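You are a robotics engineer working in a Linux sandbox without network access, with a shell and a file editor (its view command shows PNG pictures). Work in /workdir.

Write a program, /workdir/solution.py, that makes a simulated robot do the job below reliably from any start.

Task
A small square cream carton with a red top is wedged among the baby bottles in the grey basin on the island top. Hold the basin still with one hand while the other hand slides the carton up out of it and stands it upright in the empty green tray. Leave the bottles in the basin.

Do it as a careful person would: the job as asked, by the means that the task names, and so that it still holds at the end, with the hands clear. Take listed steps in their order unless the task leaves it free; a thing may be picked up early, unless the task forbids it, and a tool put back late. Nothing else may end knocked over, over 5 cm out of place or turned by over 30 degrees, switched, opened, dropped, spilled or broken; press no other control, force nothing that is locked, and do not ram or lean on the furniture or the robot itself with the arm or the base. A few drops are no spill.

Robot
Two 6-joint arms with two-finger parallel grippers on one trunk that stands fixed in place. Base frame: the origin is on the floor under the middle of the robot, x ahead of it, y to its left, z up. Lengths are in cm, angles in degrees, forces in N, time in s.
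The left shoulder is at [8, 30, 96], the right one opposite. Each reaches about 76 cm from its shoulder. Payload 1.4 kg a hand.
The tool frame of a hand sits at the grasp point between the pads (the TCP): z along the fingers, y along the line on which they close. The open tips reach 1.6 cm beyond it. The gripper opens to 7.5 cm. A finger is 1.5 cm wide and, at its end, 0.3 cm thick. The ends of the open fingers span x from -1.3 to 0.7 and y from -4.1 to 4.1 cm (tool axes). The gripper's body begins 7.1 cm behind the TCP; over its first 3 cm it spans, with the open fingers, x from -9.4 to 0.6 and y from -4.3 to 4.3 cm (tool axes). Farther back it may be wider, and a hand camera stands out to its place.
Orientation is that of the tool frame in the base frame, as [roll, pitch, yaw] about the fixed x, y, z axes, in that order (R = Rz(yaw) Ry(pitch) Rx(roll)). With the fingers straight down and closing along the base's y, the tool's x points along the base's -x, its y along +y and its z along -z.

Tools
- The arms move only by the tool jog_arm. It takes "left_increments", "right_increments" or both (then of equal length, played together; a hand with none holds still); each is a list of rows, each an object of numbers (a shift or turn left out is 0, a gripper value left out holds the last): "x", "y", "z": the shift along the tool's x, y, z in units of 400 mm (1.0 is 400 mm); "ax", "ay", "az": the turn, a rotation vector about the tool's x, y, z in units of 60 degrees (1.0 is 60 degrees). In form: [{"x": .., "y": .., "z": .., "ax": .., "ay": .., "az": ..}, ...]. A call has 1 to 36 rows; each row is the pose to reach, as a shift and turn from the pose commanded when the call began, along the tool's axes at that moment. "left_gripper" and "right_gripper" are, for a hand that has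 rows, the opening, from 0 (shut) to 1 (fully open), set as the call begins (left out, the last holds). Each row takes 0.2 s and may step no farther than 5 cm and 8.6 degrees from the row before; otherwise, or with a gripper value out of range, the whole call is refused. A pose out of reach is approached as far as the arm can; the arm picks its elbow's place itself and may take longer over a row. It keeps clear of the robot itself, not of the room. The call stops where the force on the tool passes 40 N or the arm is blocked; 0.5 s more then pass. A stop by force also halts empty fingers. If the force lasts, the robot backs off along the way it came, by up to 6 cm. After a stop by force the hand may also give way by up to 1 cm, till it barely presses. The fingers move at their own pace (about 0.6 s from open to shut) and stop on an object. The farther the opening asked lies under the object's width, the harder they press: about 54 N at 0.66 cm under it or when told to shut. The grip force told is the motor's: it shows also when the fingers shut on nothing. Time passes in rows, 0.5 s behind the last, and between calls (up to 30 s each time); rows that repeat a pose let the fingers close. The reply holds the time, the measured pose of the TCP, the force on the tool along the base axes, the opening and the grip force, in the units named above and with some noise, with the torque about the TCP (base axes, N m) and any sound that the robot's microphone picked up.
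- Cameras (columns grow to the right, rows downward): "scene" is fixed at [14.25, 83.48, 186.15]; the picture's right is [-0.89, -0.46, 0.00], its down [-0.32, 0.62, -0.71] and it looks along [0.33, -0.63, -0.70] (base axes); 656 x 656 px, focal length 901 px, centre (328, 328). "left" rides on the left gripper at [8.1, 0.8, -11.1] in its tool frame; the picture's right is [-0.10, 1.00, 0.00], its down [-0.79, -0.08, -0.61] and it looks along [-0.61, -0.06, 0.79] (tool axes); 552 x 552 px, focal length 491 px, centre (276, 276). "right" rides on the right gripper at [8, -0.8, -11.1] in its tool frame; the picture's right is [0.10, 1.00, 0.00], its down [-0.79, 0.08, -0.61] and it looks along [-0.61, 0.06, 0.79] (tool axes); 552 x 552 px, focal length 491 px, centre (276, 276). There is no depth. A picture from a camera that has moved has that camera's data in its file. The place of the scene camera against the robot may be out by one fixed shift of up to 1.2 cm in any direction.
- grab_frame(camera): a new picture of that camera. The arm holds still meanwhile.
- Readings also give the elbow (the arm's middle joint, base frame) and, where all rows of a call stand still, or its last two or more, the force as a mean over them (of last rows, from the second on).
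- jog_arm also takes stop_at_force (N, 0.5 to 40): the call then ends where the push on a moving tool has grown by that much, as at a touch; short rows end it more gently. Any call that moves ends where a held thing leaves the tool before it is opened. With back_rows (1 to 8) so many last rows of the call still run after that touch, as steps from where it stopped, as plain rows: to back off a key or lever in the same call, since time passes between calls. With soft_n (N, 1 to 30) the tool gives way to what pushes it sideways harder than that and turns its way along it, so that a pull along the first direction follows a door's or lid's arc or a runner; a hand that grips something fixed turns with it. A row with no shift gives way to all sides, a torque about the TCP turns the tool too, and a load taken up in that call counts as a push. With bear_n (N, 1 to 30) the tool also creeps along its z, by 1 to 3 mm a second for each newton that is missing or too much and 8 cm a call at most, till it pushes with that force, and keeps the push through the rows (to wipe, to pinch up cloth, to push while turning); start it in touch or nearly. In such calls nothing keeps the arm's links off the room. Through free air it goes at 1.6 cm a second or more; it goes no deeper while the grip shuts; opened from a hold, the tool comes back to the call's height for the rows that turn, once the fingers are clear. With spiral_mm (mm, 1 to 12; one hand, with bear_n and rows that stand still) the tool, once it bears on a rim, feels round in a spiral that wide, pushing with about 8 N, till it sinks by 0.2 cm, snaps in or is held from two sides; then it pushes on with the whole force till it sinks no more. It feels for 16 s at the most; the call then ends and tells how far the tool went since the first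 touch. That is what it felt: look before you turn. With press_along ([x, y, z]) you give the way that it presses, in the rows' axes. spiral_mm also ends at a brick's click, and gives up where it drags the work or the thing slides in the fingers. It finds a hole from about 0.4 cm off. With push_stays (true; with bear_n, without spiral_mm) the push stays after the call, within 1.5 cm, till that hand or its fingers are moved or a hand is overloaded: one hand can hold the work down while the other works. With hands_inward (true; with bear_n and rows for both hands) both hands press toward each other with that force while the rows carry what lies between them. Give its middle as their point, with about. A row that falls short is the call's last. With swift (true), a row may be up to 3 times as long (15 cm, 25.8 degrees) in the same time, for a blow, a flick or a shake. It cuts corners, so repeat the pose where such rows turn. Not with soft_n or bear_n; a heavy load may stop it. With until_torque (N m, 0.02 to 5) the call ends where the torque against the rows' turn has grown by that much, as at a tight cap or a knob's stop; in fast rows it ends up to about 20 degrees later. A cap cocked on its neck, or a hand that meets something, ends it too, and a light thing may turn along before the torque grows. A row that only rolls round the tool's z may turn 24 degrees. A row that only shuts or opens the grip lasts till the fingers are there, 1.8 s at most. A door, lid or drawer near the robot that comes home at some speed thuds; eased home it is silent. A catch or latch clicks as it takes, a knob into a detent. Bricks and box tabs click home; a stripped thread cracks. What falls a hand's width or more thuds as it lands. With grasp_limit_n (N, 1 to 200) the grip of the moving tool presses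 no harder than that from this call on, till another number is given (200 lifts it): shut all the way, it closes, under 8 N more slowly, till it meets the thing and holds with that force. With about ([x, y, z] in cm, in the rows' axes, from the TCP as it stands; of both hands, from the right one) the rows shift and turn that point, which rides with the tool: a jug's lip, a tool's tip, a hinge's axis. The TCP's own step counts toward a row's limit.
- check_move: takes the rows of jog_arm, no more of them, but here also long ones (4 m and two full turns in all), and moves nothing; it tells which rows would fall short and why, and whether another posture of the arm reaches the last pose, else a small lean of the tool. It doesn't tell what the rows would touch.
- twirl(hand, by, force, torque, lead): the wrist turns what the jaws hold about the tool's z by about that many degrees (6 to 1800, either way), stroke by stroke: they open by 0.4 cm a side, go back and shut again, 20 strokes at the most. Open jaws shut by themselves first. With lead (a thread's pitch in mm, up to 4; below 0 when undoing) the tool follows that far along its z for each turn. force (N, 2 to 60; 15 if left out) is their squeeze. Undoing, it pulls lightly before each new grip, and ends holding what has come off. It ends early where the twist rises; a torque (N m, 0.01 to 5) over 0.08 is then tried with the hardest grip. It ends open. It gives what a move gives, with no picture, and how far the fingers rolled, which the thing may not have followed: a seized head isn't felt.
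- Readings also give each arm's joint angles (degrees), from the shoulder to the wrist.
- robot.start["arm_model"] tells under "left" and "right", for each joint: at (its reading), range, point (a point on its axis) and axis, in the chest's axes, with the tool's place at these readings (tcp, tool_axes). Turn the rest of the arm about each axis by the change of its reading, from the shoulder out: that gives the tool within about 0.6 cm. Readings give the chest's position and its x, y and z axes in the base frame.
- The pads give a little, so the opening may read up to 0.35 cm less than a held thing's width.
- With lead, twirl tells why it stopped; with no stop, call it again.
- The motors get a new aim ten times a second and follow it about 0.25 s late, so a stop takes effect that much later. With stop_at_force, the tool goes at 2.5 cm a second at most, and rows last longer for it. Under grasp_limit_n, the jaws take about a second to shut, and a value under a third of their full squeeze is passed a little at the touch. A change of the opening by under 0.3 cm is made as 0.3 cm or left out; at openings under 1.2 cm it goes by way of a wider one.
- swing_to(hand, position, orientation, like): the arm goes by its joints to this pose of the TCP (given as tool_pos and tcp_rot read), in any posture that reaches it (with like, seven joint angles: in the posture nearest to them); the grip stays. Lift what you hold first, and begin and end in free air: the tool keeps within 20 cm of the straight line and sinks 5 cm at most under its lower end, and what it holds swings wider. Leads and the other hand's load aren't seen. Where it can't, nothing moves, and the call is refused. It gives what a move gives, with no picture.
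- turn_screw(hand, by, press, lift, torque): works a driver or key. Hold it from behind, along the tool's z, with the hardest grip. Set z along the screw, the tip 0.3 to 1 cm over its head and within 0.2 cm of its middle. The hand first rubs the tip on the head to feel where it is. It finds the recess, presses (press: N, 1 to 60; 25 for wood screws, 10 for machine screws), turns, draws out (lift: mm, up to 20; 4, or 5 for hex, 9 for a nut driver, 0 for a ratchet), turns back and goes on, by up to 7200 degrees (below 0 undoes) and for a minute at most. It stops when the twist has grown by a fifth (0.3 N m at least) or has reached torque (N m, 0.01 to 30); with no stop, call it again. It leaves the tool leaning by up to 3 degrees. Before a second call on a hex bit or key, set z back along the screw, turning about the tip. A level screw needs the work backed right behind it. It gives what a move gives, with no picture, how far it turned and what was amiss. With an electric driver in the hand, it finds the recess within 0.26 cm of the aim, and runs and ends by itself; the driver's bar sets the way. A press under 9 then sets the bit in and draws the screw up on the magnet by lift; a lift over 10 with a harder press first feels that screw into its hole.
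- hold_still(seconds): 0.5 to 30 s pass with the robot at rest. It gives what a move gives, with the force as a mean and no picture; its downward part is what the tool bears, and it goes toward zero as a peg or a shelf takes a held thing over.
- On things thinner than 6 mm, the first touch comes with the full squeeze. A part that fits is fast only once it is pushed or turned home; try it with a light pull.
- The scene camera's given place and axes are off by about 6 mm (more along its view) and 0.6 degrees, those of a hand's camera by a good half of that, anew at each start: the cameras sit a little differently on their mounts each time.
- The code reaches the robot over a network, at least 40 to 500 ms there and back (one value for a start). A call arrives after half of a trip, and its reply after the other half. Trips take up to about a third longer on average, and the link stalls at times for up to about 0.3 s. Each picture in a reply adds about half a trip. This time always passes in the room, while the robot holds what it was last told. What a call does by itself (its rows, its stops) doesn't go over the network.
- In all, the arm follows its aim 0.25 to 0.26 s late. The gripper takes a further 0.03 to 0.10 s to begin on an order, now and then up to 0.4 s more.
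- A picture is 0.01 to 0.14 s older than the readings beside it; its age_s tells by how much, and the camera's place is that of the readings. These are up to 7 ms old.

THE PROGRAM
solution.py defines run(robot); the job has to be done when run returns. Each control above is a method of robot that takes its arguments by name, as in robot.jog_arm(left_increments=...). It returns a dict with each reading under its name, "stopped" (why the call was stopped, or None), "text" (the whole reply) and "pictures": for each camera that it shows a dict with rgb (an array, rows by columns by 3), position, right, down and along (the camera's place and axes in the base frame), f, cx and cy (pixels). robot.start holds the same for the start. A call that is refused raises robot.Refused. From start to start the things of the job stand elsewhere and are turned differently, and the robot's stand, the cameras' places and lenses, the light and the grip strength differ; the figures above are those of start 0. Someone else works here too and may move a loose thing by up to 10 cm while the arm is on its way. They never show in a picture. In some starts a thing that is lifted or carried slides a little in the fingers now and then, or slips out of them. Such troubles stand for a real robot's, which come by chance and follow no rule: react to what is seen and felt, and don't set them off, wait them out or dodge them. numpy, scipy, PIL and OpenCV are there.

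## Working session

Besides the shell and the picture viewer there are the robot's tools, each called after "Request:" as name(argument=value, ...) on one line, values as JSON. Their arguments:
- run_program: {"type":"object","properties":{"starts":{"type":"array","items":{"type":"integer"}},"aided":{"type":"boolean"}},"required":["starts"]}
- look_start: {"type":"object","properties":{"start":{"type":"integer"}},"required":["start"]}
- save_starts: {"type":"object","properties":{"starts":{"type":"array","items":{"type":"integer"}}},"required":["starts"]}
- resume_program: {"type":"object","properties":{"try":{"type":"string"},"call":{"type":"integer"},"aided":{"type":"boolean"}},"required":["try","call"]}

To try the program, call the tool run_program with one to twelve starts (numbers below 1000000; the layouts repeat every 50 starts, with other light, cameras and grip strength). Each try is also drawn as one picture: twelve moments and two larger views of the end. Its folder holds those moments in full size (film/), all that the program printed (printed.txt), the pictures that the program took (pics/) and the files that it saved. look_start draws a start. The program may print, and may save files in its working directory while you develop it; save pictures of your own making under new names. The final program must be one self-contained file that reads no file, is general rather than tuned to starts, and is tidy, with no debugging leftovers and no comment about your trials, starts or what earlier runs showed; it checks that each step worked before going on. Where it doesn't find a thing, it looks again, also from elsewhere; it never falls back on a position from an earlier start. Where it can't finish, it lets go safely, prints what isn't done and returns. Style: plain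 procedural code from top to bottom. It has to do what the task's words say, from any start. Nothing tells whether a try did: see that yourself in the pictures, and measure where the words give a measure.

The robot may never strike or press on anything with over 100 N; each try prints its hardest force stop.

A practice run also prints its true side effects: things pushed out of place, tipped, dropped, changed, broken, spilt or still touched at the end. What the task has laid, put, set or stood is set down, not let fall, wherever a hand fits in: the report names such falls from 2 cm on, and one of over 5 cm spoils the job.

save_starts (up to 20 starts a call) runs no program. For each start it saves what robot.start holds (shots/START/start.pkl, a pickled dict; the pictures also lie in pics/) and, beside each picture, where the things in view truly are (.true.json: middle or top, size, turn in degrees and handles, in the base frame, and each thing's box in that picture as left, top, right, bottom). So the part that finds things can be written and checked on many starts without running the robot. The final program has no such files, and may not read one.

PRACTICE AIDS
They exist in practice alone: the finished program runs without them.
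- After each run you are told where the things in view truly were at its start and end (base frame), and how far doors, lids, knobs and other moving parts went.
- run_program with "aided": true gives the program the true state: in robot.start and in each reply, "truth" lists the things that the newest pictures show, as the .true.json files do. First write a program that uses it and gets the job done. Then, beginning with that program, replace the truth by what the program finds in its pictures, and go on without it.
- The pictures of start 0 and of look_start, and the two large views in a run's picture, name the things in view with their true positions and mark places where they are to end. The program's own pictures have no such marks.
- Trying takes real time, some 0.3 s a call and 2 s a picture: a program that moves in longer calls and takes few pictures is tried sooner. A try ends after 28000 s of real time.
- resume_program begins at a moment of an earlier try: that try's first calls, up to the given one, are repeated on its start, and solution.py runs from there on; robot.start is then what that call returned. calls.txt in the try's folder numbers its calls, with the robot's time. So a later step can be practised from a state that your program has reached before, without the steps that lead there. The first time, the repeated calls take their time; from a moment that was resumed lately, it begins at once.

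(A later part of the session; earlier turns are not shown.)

Request:
run_program(starts=[0,5,14,7,8,9,11,15], aided=true)

```text
start 0: the program ran to its end; ended at 95 s after 49 calls; force stops 0; side effects: none; picture: runs/009_start0/film.png
truly, at the start (base frame, cm): bottle basin middle [72.5, 24.5, 97.1], turned 180.0 degrees; light cream carton middle [64.5, 20.0, 97.9], turned 90.0 degrees; tablet tray top [57.1, -12.0, 90.9], turned -49.0 degrees; tablet tray middle [57.1, -12.0, 93.0], turned -49.0 degrees; baby bottle middle [64.0, 28.5, 100.0], turned -150.0 degrees; bottle teat ring middle [69.7, 24.2, 94.0], turned 90.0 degrees; lid middle [64.5, 20.0, 104.4], turned 90.0 degrees; collapsible tub middle [72.5, 24.5, 93.0], turned 180.0 degrees; bottle teat ring middle [71.3, 18.3, 94.0], turned 90.0 degrees; baby bottle middle [73.7, 30.3, 98.8], turned 150.0 degrees; bottle cover middle [75.7, 24.1, 93.6], turned 90.0 degrees; baby bottle middle [79.1, 18.9, 96.8], turned -90.0 degrees; baby bottle middle [81.1, 29.7, 99.4], turned 90.0 degrees
truly, at the end (base frame, cm): bottle basin middle [72.5, 24.5, 97.1], turned -180.0 degrees; light cream carton middle [57.3, -12.1, 97.5], turned 53.0 degrees; lid middle [57.3, -12.1, 104.0], turned 53.0 degrees; baby bottle middle [64.0, 28.5, 100.0], turned -150.0 degrees; tablet tray middle [57.1, -12.0, 93.0], turned -49.0 degrees; baby bottle middle [73.7, 30.3, 98.8], turned 150.0 degrees; bottle teat ring middle [69.7, 24.2, 94.0], turned 90.0 degrees; bottle teat ring middle [71.3, 18.3, 94.0], turned 90.0 degrees; bottle teat ring middle [81.1, 29.7, 108.8], turned 90.0 degrees; collapsible tub middle [72.5, 24.5, 93.0], turned -180.0 degrees; bottle cover middle [75.7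, 24.1, 93.6], turned 90.0 degrees

start 5: the program crashed; ended at 60 s after 27 calls; force stops 0; side effects: basin is still touched; picture: runs/009_start5/film.png
truly, at the start (base frame, cm): bottle basin middle [47.6, -5.4, 97.1], turned -45.0 degrees; light cream carton middle [56.4, -7.9, 97.9], turned -135.0 degrees; tablet tray top [73.9, 7.6, 90.9], turned -162.0 degrees; baby bottle middle [42.6, -8.7, 98.8], turned -75.0 degrees; baby bottle middle [50.8, -14.3, 100.0], turned -15.0 degrees; baby bottle middle [37.8, -3.0, 99.4], turned -135.0 degrees; collapsible tub middle [47.6, -5.4, 93.0], turned -45.0 degrees; bottle teat ring middle [49.8, -7.2, 94.0], turned -135.0 degrees; bottle cover middle [45.6, -2.9, 93.6], turned -135.0 degrees; baby bottle middle [46.9, 3.2, 96.8], turned 45.0 degrees; foil box middle [47.4, 7.8, 69.2], turned -135.0 degrees; bottle teat ring middle [37.8, -3.0, 108.8], turned -135.0 degrees; storage bags box middle [59.0, 30.8, 69.2], turned -139.0 degrees; food bags box middle [62.6, 19.4, 79.2], turned -143.0 degrees; bottle teat ring middle [52.8, -1.9, 94.0], turned -135.0 degrees; lid middle [56.4, -7.9, 104.4], turned -135.0 degrees
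truly, at the end (base frame, cm): bottle basin middle [47.6, -5.5, 97.1], turned -45.0 degrees; light cream carton middle [56.2, -7.9, 97.9], turned -136.0 degrees; tablet tray top [73.9, 7.6, 90.9], turned -162.0 degrees; lid middle [56.2, -7.9, 104.4], turned -136.0 degrees; baby bottle middle [50.8, -14.3, 100.0], turned -15.0 degrees; baby bottle middle [42.6, -8.8, 98.8], turned -75.0 degrees; bottle teat ring middle [49.8, -7.3, 94.0], turned -135.0 degrees; baby bottle middle [37.8, -3.1, 99.4], turned -135.0 degrees; bottle teat ring middle [37.8, -3.1, 108.8], turned -135.0 degrees; collapsible tub middle [47.6, -5.5, 93.0], turned -45.0 degrees; bottle cover middle [45.6, -3.0, 93.6], turned -135.0 degrees; bottle teat ring middle [52.8, -2.0, 94.0], turned -135.0 degrees; baby bottle middle [46.8, 3.1, 96.8], turned 45.0 degrees; tablet tray middle [73.9, 7.6, 93.0], turned -162.0 degrees; foil box middle [47.4, 7.8, 69.2], turned -135.0 degrees
Traceback (most recent call last):
  File "solution.py", line 854, in run
    go(robot, picker, lift[2:], 1.5, rows_a_call=7)
    ~~^^^^^^^^^^^^^^^^^^^^^^^^^^^^^^^^^^^^^^^^^^^^^
  File "solution.py", line 688, in go
    raise Unfinished(f"the {arm['name']} hand was stopped on its way ({stopped})")
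<run_path>.Unfinished: the left hand was stopped on its way (stopped in row 6 (left hand): the held thing left the tool; the commanded pose is now the measured one)

start 14: the program ran to its end; ended at 85 s after 47 calls; force stops 0; side effects: none; picture: runs/009_start14/film.png
truly, at the start (base frame, cm): bottle basin middle [72.5, 18.9, 97.1], turned 180.0 degrees; light cream carton middle [64.5, 14.4, 97.9], turned 90.0 degrees; tablet tray top [61.4, -16.8, 90.9], turned -46.0 degrees; tablet tray middle [61.4, -16.8, 93.0], turned -46.0 degrees; baby bottle middle [64.0, 22.9, 100.0], turned -150.0 degrees; bottle teat ring middle [69.7, 18.6, 94.0], turned 90.0 degrees; lid middle [64.5, 14.4, 104.4], turned 90.0 degrees; collapsible tub middle [72.5, 18.9, 93.0], turned 180.0 degrees; baby bottle middle [73.7, 24.7, 98.8], turned 150.0 degrees; bottle teat ring middle [71.3, 12.7, 94.0], turned 90.0 degrees; bottle cover middle [75.7, 18.5, 93.6], turned 90.0 degrees; baby bottle middle [81.1, 24.1, 99.4], turned 90.0 degrees; baby bottle middle [79.1, 13.3, 96.8], turned -90.0 degrees
truly, at the end (base frame, cm): bottle basin middle [72.7, 19.3, 97.1], turned 180.0 degrees; light cream carton middle [61.0, -15.6, 97.5], turned 45.0 degrees; lid middle [61.0, -15.6, 104.0], turned 45.0 degrees; baby bottle middle [64.2, 23.4, 100.0], turned -150.0 degrees; tablet tray middle [61.4, -16.8, 93.0], turned -46.0 degrees; baby bottle middle [73.9, 25.1, 98.8], turned 150.0 degrees; bottle teat ring middle [69.9, 19.0, 94.0], turned 90.0 degrees; bottle teat ring middle [81.3, 24.4, 108.8], turned 90.0 degrees; collapsible tub middle [72.5, 18.9, 93.0], turned -180.0 degrees

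start 7: the program ran to its end; ended at 92 s after 46 calls; force stops 0; side effects: none; picture: runs/009_start7/film.png
truly, at the start (base frame, cm): bottle basin middle [57.5, 10.1, 97.1], turned 180.0 degrees; light cream carton middle [49.5, 5.6, 97.9], turned 90.0 degrees; tablet tray top [40.1, -20.9, 90.9], turned 175.0 degrees; baby bottle middle [49.0, 14.1, 100.0], turned -150.0 degrees; lid middle [49.5, 5.6, 104.4], turned 90.0 degrees; baby bottle middle [58.7, 15.9, 98.8], turned 150.0 degrees; tablet tray middle [40.1, -20.9, 93.0], turned 175.0 degrees; bottle teat ring middle [54.7, 9.8, 94.0], turned 90.0 degrees; collapsible tub middle [57.5, 10.1, 93.0], turned 180.0 degrees; bottle cover middle [60.7, 9.7, 93.6], turned 90.0 degrees; bottle teat ring middle [66.1, 15.3, 108.8], turned 90.0 degrees; baby bottle middle [66.1, 15.3, 99.4], turned 90.0 degrees; baby bottle middle [64.1, 4.5, 96.8], turned -90.0 degrees
truly, at the end (base frame, cm): bottle basin middle [57.6, 9.8, 97.1], turned -180.0 degrees; light cream carton middle [38.2, -19.6, 97.5], turned 67.0 degrees; tablet tray top [40.1, -20.9, 90.9], turned 176.0 degrees; baby bottle middle [49.0, 13.8, 100.0], turned -150.0 degrees; lid middle [38.2, -19.6, 104.0], turned 67.0 degrees; baby bottle middle [58.7, 15.6, 98.8], turned 150.0 degrees; bottle teat ring middle [66.1, 15.0, 108.8], turned 90.0 degrees; tablet tray middle [40.1, -20.9, 93.0], turned 176.0 degrees; bottle teat ring middle [54.8, 9.5, 94.0], turned 90.0 degrees; collapsible tub middle [57.5, 10.1, 93.0], turned -180.0 degrees; baby bottle middle [66.1, 15.0, 99.4], turned 90.0 degrees; bottle cover middle [60.8, 9.4, 93.6], turned 90.0 degrees

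start 8: the program ran to its end; ended at 93 s after 53 calls; force stops 0; side effects: none; picture: runs/009_start8/film.png
truly, at the start (base frame, cm): bottle basin middle [57.9, 18.3, 97.1], turned -135.0 degrees; light cream carton middle [55.4, 9.5, 97.9], turned 135.0 degrees; tablet tray top [65.1, -17.2, 90.9], turned -172.0 degrees; baby bottle middle [49.1, 15.1, 100.0], turned -105.0 degrees; baby bottle middle [54.7, 23.3, 98.8], turned -165.0 degrees; tablet tray middle [65.1, -17.2, 93.0], turned -172.0 degrees; bottle teat ring middle [56.1, 16.1, 94.0], turned 135.0 degrees; collapsible tub middle [57.9, 18.3, 93.0], turned -135.0 degrees; baby bottle middle [60.3, 28.1, 99.4], turned 135.0 degrees; bottle cover middle [60.5, 20.3, 93.6], turned 135.0 degrees; bottle teat ring middle [60.3, 28.1, 108.8], turned 135.0 degrees; lid middle [55.4, 9.5, 104.4], turned 135.0 degrees; baby bottle middle [66.5, 19.0, 96.8], turned -45.0 degrees
truly, at the end (base frame, cm): bottle basin middle [58.2, 18.0, 97.1], turned -135.0 degrees; light cream carton middle [64.2, -17.6, 97.5], turned 100.0 degrees; tablet tray top [65.1, -17.2, 90.9], turned -172.0 degrees; lid middle [64.2, -17.6, 104.0], turned 100.0 degrees; baby bottle middle [49.3, 14.9, 100.0], turned -105.0 degrees; baby bottle middle [54.9, 23.0, 98.8], turned -165.0 degrees; bottle teat ring middle [60.5, 27.8, 108.8], turned 135.0 degrees; baby bottle middle [60.5, 27.8, 99.4], turned 135.0 degrees; tablet tray middle [65.1, -17.2, 93.0], turned -172.0 degrees; bottle teat ring middle [56.4, 15.9, 94.0], turned 135.0 degrees; collapsible tub middle [57.9, 18.3, 93.0], turned -135.0 degrees; bottle cover middle [60.7, 20.1, 93.6], turned 135.0 degrees; baby bottle middle [66.7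, 18.8, 96.8], turned -45.0 degrees

start 9: the program crashed; ended at 54 s after 26 calls; force stops 0; side effects: basin is still touched; picture: runs/009_start9/film.png
truly, at the start (base frame, cm): bottle basin middle [56.1, 16.5, 97.1], turned -135.0 degrees; light cream carton middle [53.7, 7.7, 97.9], turned 135.0 degrees; tablet tray top [64.1, -18.1, 90.9], turned 7.0 degrees; baby bottle middle [47.3, 13.4, 100.0], turned -105.0 degrees; baby bottle middle [52.9, 21.5, 98.8], turned -165.0 degrees; tablet tray middle [64.1, -18.1, 93.0], turned 7.0 degrees; bottle teat ring middle [54.4, 14.4, 94.0], turned 135.0 degrees; collapsible tub middle [56.1, 16.5, 93.0], turned -135.0 degrees; baby bottle middle [58.5, 26.3, 99.4], turned 135.0 degrees; bottle cover middle [58.7, 18.5, 93.6], turned 135.0 degrees; bottle teat ring middle [58.5, 26.3, 108.8], turned 135.0 degrees; bottle teat ring middle [59.7, 11.3, 94.0], turned 135.0 degrees; lid middle [53.7, 7.7, 104.4], turned 135.0 degrees; baby bottle middle [64.8, 17.3, 96.8], turned -45.0 degrees
truly, at the end (base frame, cm): bottle basin middle [56.4, 16.3, 97.1], turned -134.0 degrees; light cream carton middle [54.1, 7.6, 97.9], turned 136.0 degrees; tablet tray top [64.1, -18.1, 90.9], turned 7.0 degrees; lid middle [54.1, 7.6, 104.4], turned 136.0 degrees; baby bottle middle [47.5, 13.1, 100.0], turned -105.0 degrees; baby bottle middle [53.1, 21.2, 98.8], turned -164.0 degrees; bottle teat ring middle [54.6, 14.2, 94.0], turned 136.0 degrees; collapsible tub middle [56.2, 16.5, 93.0], turned -135.0 degrees; baby bottle middle [58.7, 26.1, 99.4], turned 136.0 degrees; bottle teat ring middle [58.7, 26.1, 108.8], turned 136.0 degrees; bottle cover middle [58.9, 18.4, 93.6], turned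 136.0 degrees; bottle teat ring middle [59.9, 11.2, 94.0], turned 136.0 degrees; baby bottle middle [65.0, 17.2, 96.8], turned -44.0 degrees; tablet tray middle [64.1, -18.1, 93.0], turned 7.0 degrees
Traceback (most recent call last):
  File "solution.py", line 854, in run
    go(robot, picker, lift[2:], 1.5, rows_a_call=7)
    ~~^^^^^^^^^^^^^^^^^^^^^^^^^^^^^^^^^^^^^^^^^^^^^
  File "solution.py", line 688, in go
    raise Unfinished(f"the {arm['name']} hand was stopped on its way ({stopped})")
<run_path>.Unfinished: the right hand was stopped on its way (stopped in row 4 (right hand): the held thing left the tool; the commanded pose is now the measured one)

start 11: the program ran to its end; ended at 104 s after 48 calls; force stops 0; side effects: none; picture: runs/009_start11/film.png
truly, at the start (base frame, cm): bottle basin middle [47.4, 12.7, 97.1], turned -135.0 degrees; light cream carton middle [44.9, 3.9, 97.9], turned 135.0 degrees; tablet tray top [64.3, -15.4, 90.9], turned 154.0 degrees; baby bottle middle [49.8, 22.5, 99.4], turned 135.0 degrees; baby bottle middle [44.1, 17.7, 98.8], turned -165.0 degrees; bottle cover middle [49.9, 14.7, 93.6], turned 135.0 degrees; tablet tray middle [64.3, -15.4, 93.0], turned 154.0 degrees; bottle teat ring middle [49.8, 22.5, 108.8], turned 135.0 degrees; collapsible tub middle [47.4, 12.7, 93.0], turned -135.0 degrees; bottle teat ring middle [45.6, 10.5, 94.0], turned 135.0 degrees; baby bottle middle [38.5, 9.5, 100.0], turned -105.0 degrees; baby bottle middle [56.0, 13.4, 96.8], turned -45.0 degrees; lid middle [44.9, 3.9, 104.4], turned 135.0 degrees
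truly, at the end (base frame, cm): bottle basin middle [47.4, 12.7, 97.1], turned -135.0 degrees; light cream carton middle [62.5, -14.3, 97.5], turned 94.0 degrees; tablet tray top [64.3, -15.4, 90.9], turned 154.0 degrees; bottle teat ring middle [49.8, 22.5, 108.8], turned 135.0 degrees; baby bottle middle [49.8, 22.5, 99.4], turned 135.0 degrees; baby bottle middle [44.1, 17.7, 98.8], turned -165.0 degrees; lid middle [62.5, -14.3, 104.0], turned 94.0 degrees; baby bottle middle [38.5, 9.6, 100.0], turned -105.0 degrees; bottle cover middle [49.9, 14.7, 93.6], turned 135.0 degrees; baby bottle middle [56.0, 13.4, 96.8], turned -45.0 degrees; tablet tray middle [64.3, -15.4, 93.0], turned 154.0 degrees; collapsible tub middle [47.4, 12.7, 93.0], turned -135.0 degrees; bottle teat ring middle [45.6, 10.6, 94.0], turned 135.0 degrees; bottle teat ring middle [50.9, 7.5, 94.0], turned 135.0 degrees

start 15: the program ran to its end; ended at 101 s after 44 calls; force stops 0; side effects: none; picture: runs/009_start15/film.png
truly, at the start (base frame, cm): bottle basin middle [52.2, 7.9, 97.1], turned -135.0 degrees; light cream carton middle [49.7, -0.9, 97.9], turned 135.0 degrees; tablet tray top [62.9, -30.2, 90.9], turned -131.0 degrees; tablet tray middle [62.9, -30.2, 93.0], turned -131.0 degrees; baby bottle middle [54.6, 17.7, 99.4], turned 135.0 degrees; baby bottle middle [48.9, 12.9, 98.8], turned -165.0 degrees; bottle teat ring middle [54.6, 17.7, 108.8], turned 135.0 degrees; lid middle [49.7, -0.9, 104.4], turned 135.0 degrees; bottle cover middle [54.7, 9.9, 93.6], turned 135.0 degrees; collapsible tub middle [52.2, 7.9, 93.0], turned -135.0 degrees; baby bottle middle [43.3, 4.7, 100.0], turned -105.0 degrees; bottle teat ring middle [55.7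, 2.7, 94.0], turned 135.0 degrees; bottle teat ring middle [50.4, 5.7, 94.0], turned 135.0 degrees; baby bottle middle [60.8, 8.6, 96.8], turned -45.0 degrees
truly, at the end (base frame, cm): bottle basin middle [52.2, 8.0, 97.1], turned -134.0 degrees; light cream carton middle [63.8, -30.6, 97.5], turned 75.0 degrees; tablet tray top [62.9, -30.2, 90.9], turned -131.0 degrees; lid middle [63.8, -30.6, 104.0], turned 75.0 degrees; bottle teat ring middle [54.5, 17.8, 108.8], turned 135.0 degrees; baby bottle middle [54.5, 17.8, 99.4], turned 135.0 degrees; baby bottle middle [48.9, 12.9, 98.8], turned -165.0 degrees; tablet tray middle [62.9, -30.2, 93.0], turned -131.0 degrees; baby bottle middle [43.4, 4.7, 100.0], turned -105.0 degrees; bottle cover middle [54.7, 10.0, 93.6], turned 135.0 degrees
```

```bash
cd /workdir && ls && cat dev/build.sh && wc -l src/*.py dev/debug.py && cat src/a_model.py
```

```text
dev
pics
runs
shots
solution.py
src
start0
tab.py
view
cd /workdir; cat src/a_model.py src/b_plan.py src/c_see.py src/d_move.py dev/debug.py src/e_job.py > solution.py; python -c "exec(open('solution.py').read())"; rm -f trace.txt
  209 src/a_model.py
  151 src/b_plan.py
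  259 src/c_see.py
  116 src/d_move.py
  105 src/e_job.py
   36 dev/debug.py
  876 total
"""Holds the basin by its rim with one hand while the other lifts the cream carton out and stands it in the tray.

Lengths are in cm and angles in degrees. A pose is a 4 x 4 matrix; a place on the island is (x, y, yaw).
"""
import cv2
import numpy as np
from scipy.ndimage import gaussian_filter1d, maximum_filter1d
from scipy.spatial.distance import cdist
from scipy.spatial.transform import Rotation

# The arm's links and the ranges of its joints.
UPPER_ARM, FOREARM, WRIST, HAND, CRANK, ELBOW_BEND = 26.4, 25.22, 7.4, 16.64, 4.4, 13.77
JOINT_LOW = np.array([-148, -88, 2, -88, 2, -118])
JOINT_HIGH = np.array([173, 118, 175, 88, 178, 118])
FULL_OPENING = 7.5
CAMERA = np.array([8.0, 0.0, -11.1])    # about where a hand's camera rides, in the tool's axes

# The shapes of the things. Outlines are (half length, half width, corner radius); heights are above the floor.
ISLAND_TOP = 90.5
RIM, LIP, RIM_TOP, BASIN_FLOOR = (15.67, 13.09, 5.33), 1.05, 103.4, 91.3
TUB, TUB_TOP = (16.8, 14.3, 5.0), 95.5
TRAY, TRAY_TOP, TRAY_FLOOR = (10.0, 7.0, 1.0), 95.5, 90.9
CARTON_HALF, RED_TOP, CARTON_TOP = 2.85, (2.65, 2.69, 0.0), 103.46
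CAP_RADIUS, CAP_BOTTOM, CAP_TOP = 1.35, 103.8, 104.94
# The basin's packing, in its own axes: the carton's slot, and the bottles and teats as (x, y, radius, top).
SLOT = (8.0, 4.5, 0.0)
BOTTLES = [(8.5, -4.0, 2.9, 105.5), (8.5, -4.0, 2.0, 108.7), (-1.2, -5.8, 2.9, 106.3), (-8.6, -5.2, 2.9, 108.0),
           (-8.6, -5.2, 1.2, 111.5), (-6.6, 5.6, 2.9, 102.3), (2.8, 0.3, 2.45, 94.3), (2.8, 0.3, 1.3, 96.8),
           (1.2, 6.2, 2.45, 94.3), (1.2, 6.2, 1.3, 96.8)]

PICK_OPENING, TOUCH_OPENING, HOLD_OPENING = 5.5, 3.9, 4.0
PICK_FORCE, HOLD_FORCE = 25, 15
LIFT = 14.0
LOAD_SAG = np.array([0, -1.5, -1.2, -3.7, 0, 0])    # how far the carton's weight bends the soft joints
UP = np.array([0.0, 0.0, 1.0])


class Unfinished(Exception):
    """The job can't be carried on."""


# ---------------------------------------------------------------- poses and kinematics

def pose(position, axes):
    position, axes = np.asarray(position, float), np.asarray(axes, float)
    result = np.zeros(np.broadcast_shapes(position.shape[:-1], axes.shape[:-2]) + (4, 4))
    result[..., :3, :3], result[..., :3, 3], result[..., 3, 3] = axes, position, 1
    return result


def shift(vector):
    return pose(vector, np.eye(3))


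def turn(axis, angles):
    vectors = np.multiply.outer(np.asarray(angles, float), np.eye(3)['xyz'.index(axis)])
    return pose(np.zeros(3), Rotation.from_rotvec(vectors, degrees=True).as_matrix())


def placed(place):
    return shift([place[0], place[1], 0]) @ turn('z', place[2])


def carried(poses, points):
    return np.asarray(points) @ np.swapaxes(poses[..., :3, :3], -1, -2) + poses[..., None, :3, 3]


def combinations(*values):
    return [column.ravel() for column in np.meshgrid(*values, indexing='ij')]


def aimed(position, heading, tilt):
    """The tool pose that closes level and points along a heading, tilted up from straight down."""
    return shift(position) @ turn('z', heading) @ turn('y', 180 - np.asarray(tilt))


def heading_to(side, point):
    return np.degrees(np.arctan2(point[1] - 30 * side, point[0] - 6))


def chain(side, joints):
    """The tool's pose, and the shoulder, elbow and two wrist joints, at these joint angles (side 1 is left)."""
    q = np.moveaxis(np.asarray(joints, float), -1, 0)
    shoulder = shift([6, 30 * side, 96]) @ turn('z', -side * q[0]) @ shift([2, 0, 0])
    elbow = shoulder @ turn('y', q[1]) @ shift(UPPER_ARM * UP)
    wrist = elbow @ turn('y', q[2] - ELBOW_BEND) @ shift(FOREARM * UP)
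    knuckle = wrist @ turn('y', q[3] + ELBOW_BEND) @ shift(WRIST * UP)
    tool = knuckle @ turn('x', side * (90 - q[4])) @ turn('z', -side * q[5]) @ shift([CRANK, 0, HAND])
    return tool, np.stack([part[..., :3, 3] for part in (shoulder, elbow, wrist, knuckle)], -2)


def forward(side, joints):
    return chain(side, joints)[0]


def inverse(side, tool):
    """The joint angles for a tool pose, and the room that is left to the arm's limits (below 0: out of reach)."""
    x, z = tool[..., :3, 0], tool[..., :3, 2]
    knuckle = tool[..., :3, 3] - HAND * z - CRANK * x - [6, 30 * side, 96]
    heading = np.arctan2(knuckle[..., 1], knuckle[..., 0])
    ahead = np.stack([np.cos(heading), np.sin(heading), 0 * heading], -1)
    pitch = np.arctan2((z * ahead).sum(-1), z[..., 2]) % (2 * np.pi)
    yaw = np.arcsin(np.clip((z * np.cross(UP, ahead)).sum(-1), -1, 1))
    out = np.hypot(knuckle[..., 0], knuckle[..., 1]) - 2 - WRIST * np.sin(pitch)
    up = knuckle[..., 2] - WRIST * np.cos(pitch)
    span = np.hypot(out, up)
    fold = np.arccos(np.clip((span ** 2 - UPPER_ARM ** 2 - FOREARM ** 2) / (2 * UPPER_ARM * FOREARM), -1, 1))
    shoulder = np.arctan2(out, up) - np.arctan2(FOREARM * np.sin(fold), UPPER_ARM + FOREARM * np.cos(fold))
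    elbow = fold + np.radians(ELBOW_BEND)
    unrolled = ahead * np.cos(pitch)[..., None] - UP * np.sin(pitch)[..., None]
    roll = np.arctan2((x * np.cross(z, unrolled)).sum(-1), (x * unrolled).sum(-1))
    joints = np.degrees(np.stack([-side * heading, shoulder, elbow, pitch - shoulder - elbow,
                                  np.pi / 2 + side * yaw, -side * roll], -1))
    to_stops = np.minimum(joints - JOINT_LOW, JOINT_HIGH - joints).min(-1) / 4
    return joints, np.minimum(UPPER_ARM + FOREARM - span, to_stops)


# ---------------------------------------------------------------- clearances

def gripper_balls(opening):
    """The gripper as balls (x, y, z, radius) in the tool's axes: fingers, rail, housing and camera."""
    balls = []
    for z, back, thickness in [(1.6, -0.7, 0.3), (0.2, -1.8, 0.55), (-1.2, -3, 0.85), (-3, -4.7, 1.8),
                               (-4.8, -7, 2.8), (-7, -10, 2.8)]:
        balls += [(x, sign * y, z, 0) for x in np.linspace(back, 0.7, int((0.7 - back) / 2.5) + 2)
                  for y in (opening / 2, opening / 2 + thickness) for sign in (-1, 1)]
    balls += [(x, y, z, 0) for x in (0.6, -4.7, -10) for y in np.linspace(-4.5, 4.5, 5) for z in (-7.1, -9.5)]
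    balls += [(-4.4, 0, z, 3) for z in (-11, -14)] + [(x, 0, -12.5, 0.6) for x in np.arange(-0.5, 8, 1.5)]
    return np.array(balls + [(8.8, 0, -12.05, 1.7)])


def arm_balls(side, joints, opening):
    """The centres (base frame) and the radii of balls that cover the gripper and the arm's links."""
    tool, links = chain(side, joints)
    gripper = gripper_balls(opening)
    parts = [links[..., i, :] * (1 - t) + links[..., i + 1, :] * t
             for i, count in enumerate((4, 5, 2)) for t in np.arange(1, count + 1) / count]
    return (np.concatenate([carried(tool, gripper[:, :3]), np.stack(parts, -2)], -2),
            np.r_[gripper[:, 3], np.full(len(parts), 3.8)])


def corner_distance(a, b):
    return np.hypot(np.maximum(a, 0), np.maximum(b, 0)) + np.minimum(np.maximum(a, b), 0)


def outside(points, outline):
    """How far points lie outside a rounded rectangle, seen from above."""
    length, width, radius = outline
    return corner_distance(np.abs(points[..., 0]) - length + radius, np.abs(points[..., 1]) - width + radius) - radius


def to_basin(points, things):
    local = carried(np.linalg.inv(things['basin']), points)
    out, z = outside(local, RIM), local[..., 2]
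    lip = corner_distance(np.abs(out + LIP / 2) - LIP / 2, np.abs(z - RIM_TOP + 0.25) - 0.25)
    wall = corner_distance(np.abs(out + 0.9 + 0.13 * (RIM_TOP - z)) - 0.15, z - RIM_TOP)
    return np.minimum(np.minimum(lip, wall), corner_distance(np.abs(outside(local, TUB) + 1) - 1, z - TUB_TOP))


def to_bottles(points, things):
    local = carried(np.linalg.inv(things['basin']), points)
    return np.min([corner_distance(np.hypot(local[..., 0] - x, local[..., 1] - y) - radius, local[..., 2] - top)
                   for x, y, radius, top in BOTTLES], 0)


def to_tray(points, things):
    local = carried(np.linalg.inv(things['tray']), points)
    return corner_distance(np.abs(outside(local, TRAY)) - 0.3, local[..., 2] - TRAY_TOP)


def to_carton(points, things):
    local = carried(np.linalg.inv(things['carton']), points)
    return corner_distance(outside(local, (CARTON_HALF, CARTON_HALF, 0)), local[..., 2] - CAP_TOP)


def to_island(points, things):
    return points[..., 2] - ISLAND_TOP


SURROUNDINGS = (to_basin, to_bottles, to_tray, to_island)


def clearance(balls, things, obstacles=SURROUNDINGS):
    centres, radii = balls
    return (np.min([distance(centres, things) for distance in obstacles], 0) - radii).min(-1)


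def gap(balls, other):
    """For each posture of one arm, its least distance to all given postures of the other."""
    centres, radii = other[0].reshape(-1, 3), np.broadcast_to(other[1], other[0].shape[:-1]).ravel()
    return np.array([(cdist(one, centres) - balls[1][:, None] - radii).min() for one in balls[0]])


def outline_points(outline, z, step):
    """Points along a rounded rectangle, and its outward normals there."""
    length, width, radius = outline
    points, normals = [], []
    for quarter in range(4):
        u, v = (length - radius, width - radius)[::1 if quarter % 2 == 0 else -1]
        straight, curved = max(1, int(2 * v / step)), int(radius * np.pi / 2 / step)
        along = np.r_[v * ((2 * np.arange(straight) + 1) / straight - 1), np.full(curved, v)]
        angle = np.r_[np.zeros(straight), (np.arange(curved) + 0.5) / max(curved, 1) * np.pi / 2]
        normal = np.stack([np.cos(angle), np.sin(angle), 0 * angle], 1)
        point = np.stack([0 * along + u, along, 0 * along + z], 1) + radius * normal
        points.append(carried(turn('z', 90 * quarter), point))
        normals.append(carried(turn('z', 90 * quarter), normal))
    return np.concatenate(points), np.concatenate(normals)
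```

```bash
cd /workdir && cat src/b_plan.py
```

```text
# ---------------------------------------------------------------- planning

def tilt_of(tool):
    return np.degrees(np.arccos(-tool[2, 2]))


def cap_grips(carton, heading, tilt):
    """Tool poses with the cap between the pads and the fingers' lowest corners on the carton's top."""
    beyond = np.interp(tilt, [30, 45, 60, 75], [-0.5, 0, 0.5, 1.3])
    level = shift(carton[:3, 3] + CARTON_TOP * UP) @ turn('z', heading) @ shift(np.multiply.outer(beyond, [1, 0, 0]))
    return level @ turn('y', 180 - tilt) @ shift([-0.7, 0, -1.6])


def above(tool, height):
    """The tool raised, and drawn back a little so that the arm needs no more reach for it."""
    return shift(height * UP - 0.45 * height * tool[..., :3, 2] * [1, 1, 0]) @ tool


def plan_set_down(side, things, height, tilt):
    """The tool pose that stands the carton nearest to the tray's middle within easy reach, and its merit."""
    x, y, swivel = combinations(np.arange(-5, 5.1, 1), np.arange(-2, 2.1, 1), [0, -15, 15, -30, 30])
    spots = np.stack([x, y, 0 * x + height], 1)
    poses = aimed(carried(things['tray'], spots), heading_to(side, things['tray'][:3, 3]) + swivel, tilt)
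    joints, spare = inverse(side, poses)
    spare = np.minimum(spare, inverse(side, shift(4 * UP) @ poses)[1] + 1)
    room = clearance(arm_balls(side, joints, FULL_OPENING), things)
    merit = (-outside(spots, TRAY) - TRAY[1] - 0.02 * np.hypot(x, y) - 0.005 * np.abs(swivel)
             + 1.5 * np.minimum(spare - 2, 0) + 1.5 * np.minimum(room - 2.5, 0))
    return poses[merit.argmax()], merit.max()


def plan_pick(side, things, other=None):
    """The grip on the cap with the most room around it from which this arm also reaches the tray, and its merit."""
    tilts = np.arange(30, 86, 5)
    reaches_tray = [plan_set_down(side, things, CAP_TOP - 0.8, tilt)[1] for tilt in tilts]
    swivel, tilt = combinations(np.arange(-70, 71, 2.5), np.arange(30, 86, 2.5))
    grips = cap_grips(things['carton'], heading_to(side, things['carton'][:3, 3]) + swivel, tilt)
    joints, spare = inverse(side, grips)
    balls = arm_balls(side, joints, PICK_OPENING - 0.5)
    room = np.min([clearance(balls, things, (to_bottles, to_tray, to_island)),
                   clearance(balls, things, (to_basin,)) + 0.5,
                   clearance(arm_balls(side, inverse(side, above(grips, 3))[0], PICK_OPENING), things) + 0.5], 0)
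    lifted = inverse(side, shift(LIFT * UP) @ grips)[1]
    merit = (2 * np.minimum(room - 2, 0) + 1.5 * np.minimum(spare - 1.5, 0) + 0.1 * np.minimum(lifted - 2, 0)
             + 0.5 * np.interp(tilt, tilts, reaches_tray) - 0.04 * np.abs(tilt - 77.5) - 0.005 * np.abs(swivel))
    best = np.argsort(-merit)[:100]
    merit = merit[best] + (0 if other is None else 0.5 * np.minimum(gap((balls[0][best], balls[1]), other) - 4, 0))
    return grips[best[merit.argmax()]], merit.max()


def carton_in_hand(grip, carton):
    """Points on the held carton's sides, in the tool's axes."""
    sides = [outline_points((CARTON_HALF, CARTON_HALF, 0.8), z, 1.2)[0]
             for z in np.linspace(BASIN_FLOOR, CARTON_TOP, 7)]
    return carried(np.linalg.inv(grip) @ carton, np.concatenate(sides))


def plan_lift(side, things, start, load):
    """Joint angles that raise the load (points in the tool's axes), drawing it in where the arm's reach runs out."""
    steps = np.stack(combinations(np.linspace(-1, 1, 5), np.linspace(-1, 1, 5), [-2, 0, 2]), 1)
    path, drift = [start], np.zeros(3)
    for height in np.arange(1, LIFT + 0.1):
        drifts = drift + steps * min(1, height / 3)
        poses = shift(drifts * [1, 1, 0] + height * UP) @ start @ turn('y', -drifts[:, 2])
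        joints, spare = inverse(side, poses)
        carton = carried(poses, load), 0
        room = np.min([clearance(carton, things, (to_basin, to_tray)) - 0.7,
                       clearance(carton, things, (to_bottles,)) + max(0, 1.4 - 0.2 * height),
                       clearance(arm_balls(side, joints, 2 * CAP_RADIUS), things)], 0)
        higher = inverse(side, shift(min(3, LIFT - height) * UP) @ poses)[1]
        cost = (4 * np.minimum(spare - 1.5, 0) ** 2 + 0.3 * np.minimum(higher - 1.5, 0) ** 2
                + 3 * np.minimum(room - 1.8, 0) ** 2
                + (drifts ** 2 + 3 * (drifts - drift) ** 2) @ [0.01, 0.01, 0.003])
        drift = drifts[cost.argmin()]
        path.append(poses[cost.argmin()])
    return inverse(side, np.array(path))[0]


def route(side, start, end, things, opening, load=None):
    """Joint angles from one posture to another, raising the arm on the way as far as the things below demand."""
    t = np.linspace(0, 1, 25)
    arch = np.sin(np.pi * t) ** 0.7
    routes = np.array([start + np.outer(t, end - start) + np.outer(arch, [0, -rise, 0, 0, 0, 0])
                       for rise in np.arange(0, 31, 1.5)])
    flat = routes.reshape(-1, 6)
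    room = clearance(arm_balls(side, flat, opening), things, SURROUNDINGS + (to_carton,) * (load is None))
    if load is not None:
        room = np.minimum(room, clearance((carried(forward(side, flat), load), 0), things))
    room = room.reshape(len(routes), -1)
    wanted = np.minimum(4, np.minimum(room[0, 0] + 12 * t, room[0, -1] + 12 * (1 - t)) - 0.3)
    return routes[(np.minimum(room - wanted, 0).min(1) - 0.02 * np.arange(len(routes))).argmax()]


def plan_carry(side, things, grip):
    """Joint angles for lifting the carton out, for taking it across and for lowering it into the tray."""
    load = carton_in_hand(grip, things['carton'])
    height = grip[2, 3] - things['carton'][2, 3] + TRAY_FLOOR - BASIN_FLOOR
    lift = plan_lift(side, things, grip, load)
    lower = plan_lift(side, things, plan_set_down(side, things, height, tilt_of(grip))[0], load)[::-1]
    return lift, route(side, lift[-1], lower[0], things, 2 * CAP_RADIUS, load), lower


def before_pinch(pinch):
    return shift(3 * UP) @ pinch @ shift(-4 * UP)


def plan_hold(side, things):
    """The pinch on the basin's rim that keeps clear of the bottles and of the other arm at its work."""
    points, normals = outline_points(np.subtract(RIM, LIP / 2), RIM_TOP - 0.25, 1.5)
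    at, slant, sweep, flip = combinations(np.arange(len(points)), [5, 15, 25, 35, 45, 55],
                                          np.arange(-60, 61, 10), [90, -90])
    outward = np.degrees(np.arctan2(normals[at, 1], normals[at, 0]))
    pinches = (things['basin'] @ aimed(points[at], outward + 180, slant) @ turn('x', sweep) @ turn('z', flip)
               @ shift(np.multiply.outer(np.interp(slant, [5, 35], [0.8, 0.2]), UP)))
    joints, spare = inverse(side, pinches)
    spare = np.minimum(spare, inverse(side, before_pinch(pinches))[1] + 0.5)
    on_corner = np.abs(normals[at, :2]).min(1) > 0.01
    merit = 1.5 * np.minimum(spare - 2, 0) - 0.025 * slant - 0.0003 * sweep ** 2 - 0.4 * on_corner
    best = np.argsort(-merit)[:900]
    centres, radii = arm_balls(side, joints[best], HOLD_OPENING)
    tips = np.linalg.norm(centres - pinches[best, None, :3, 3], axis=-1) < 4.2
    room = np.minimum(clearance((centres, radii), things, (to_bottles, to_carton, to_tray, to_island)),
                      clearance((centres, radii - 5 * tips), things, (to_basin,)) + 0.7)
    merit = merit[best] + 1.5 * np.minimum(room - 2.5, 0)
    best, merit = best[np.argsort(-merit)[:300]], -np.sort(-merit)[:300]
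    lift, across, lower = plan_carry(-side, things, plan_pick(-side, things)[0])
    balls = arm_balls(side, joints[best], LIP)
    merit += np.minimum(gap(balls, arm_balls(-side, lift[::7], PICK_OPENING)) - 5, 0)
    merit += 0.2 * np.clip(gap(balls, arm_balls(-side, np.r_[across[::6], lower[::7]], PICK_OPENING)) - 6, -4, 0)
    return pinches[best[merit.argmax()]]


def plan_view(side, things, target, other, distance, aside=0):
    """A tool pose from which the hand's camera sees a point from about that distance, turned aside if asked."""
    swivel, tilt, back, up = combinations(np.arange(-30, 31, 10), np.arange(25, 61, 5),
                                          np.arange(0, 27, 2), np.arange(6, 27, 2))
    poses = (shift(target) @ turn('z', heading_to(side, target) + swivel) @ shift(np.stack([-back, 0 * up, up], 1))
             @ turn('y', 180 - tilt))
    sight = carried(np.linalg.inv(poses), [target])[:, 0] - CAMERA
    off_axis = np.degrees(np.arctan2(-sight[:, 0], sight[:, 2]))
    joints, spare = inverse(side, poses)
    merit = (np.minimum(spare - 2, 0) - 0.15 * np.abs(np.linalg.norm(sight, axis=1) - distance)
             - 0.02 * (off_axis - 22) ** 2 - 0.03 * np.abs(tilt - 50) - 0.03 * np.abs(swivel - aside))
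    best = np.argsort(-merit)[:500]
    balls = arm_balls(side, joints[best], FULL_OPENING)
    rays = target + np.linspace(0.15, 1, 20)[:, None] * (carried(poses[best], [CAMERA]) - target)
    merit = (merit[best] + np.minimum(clearance(balls, things) - 5, 0) + np.minimum(gap(balls, other) - 6, 0)
             + 0.4 * np.minimum(clearance((rays, 0), things, (to_bottles,)) - 2.5, 0))
    return poses[best[merit.argmax()]]
```

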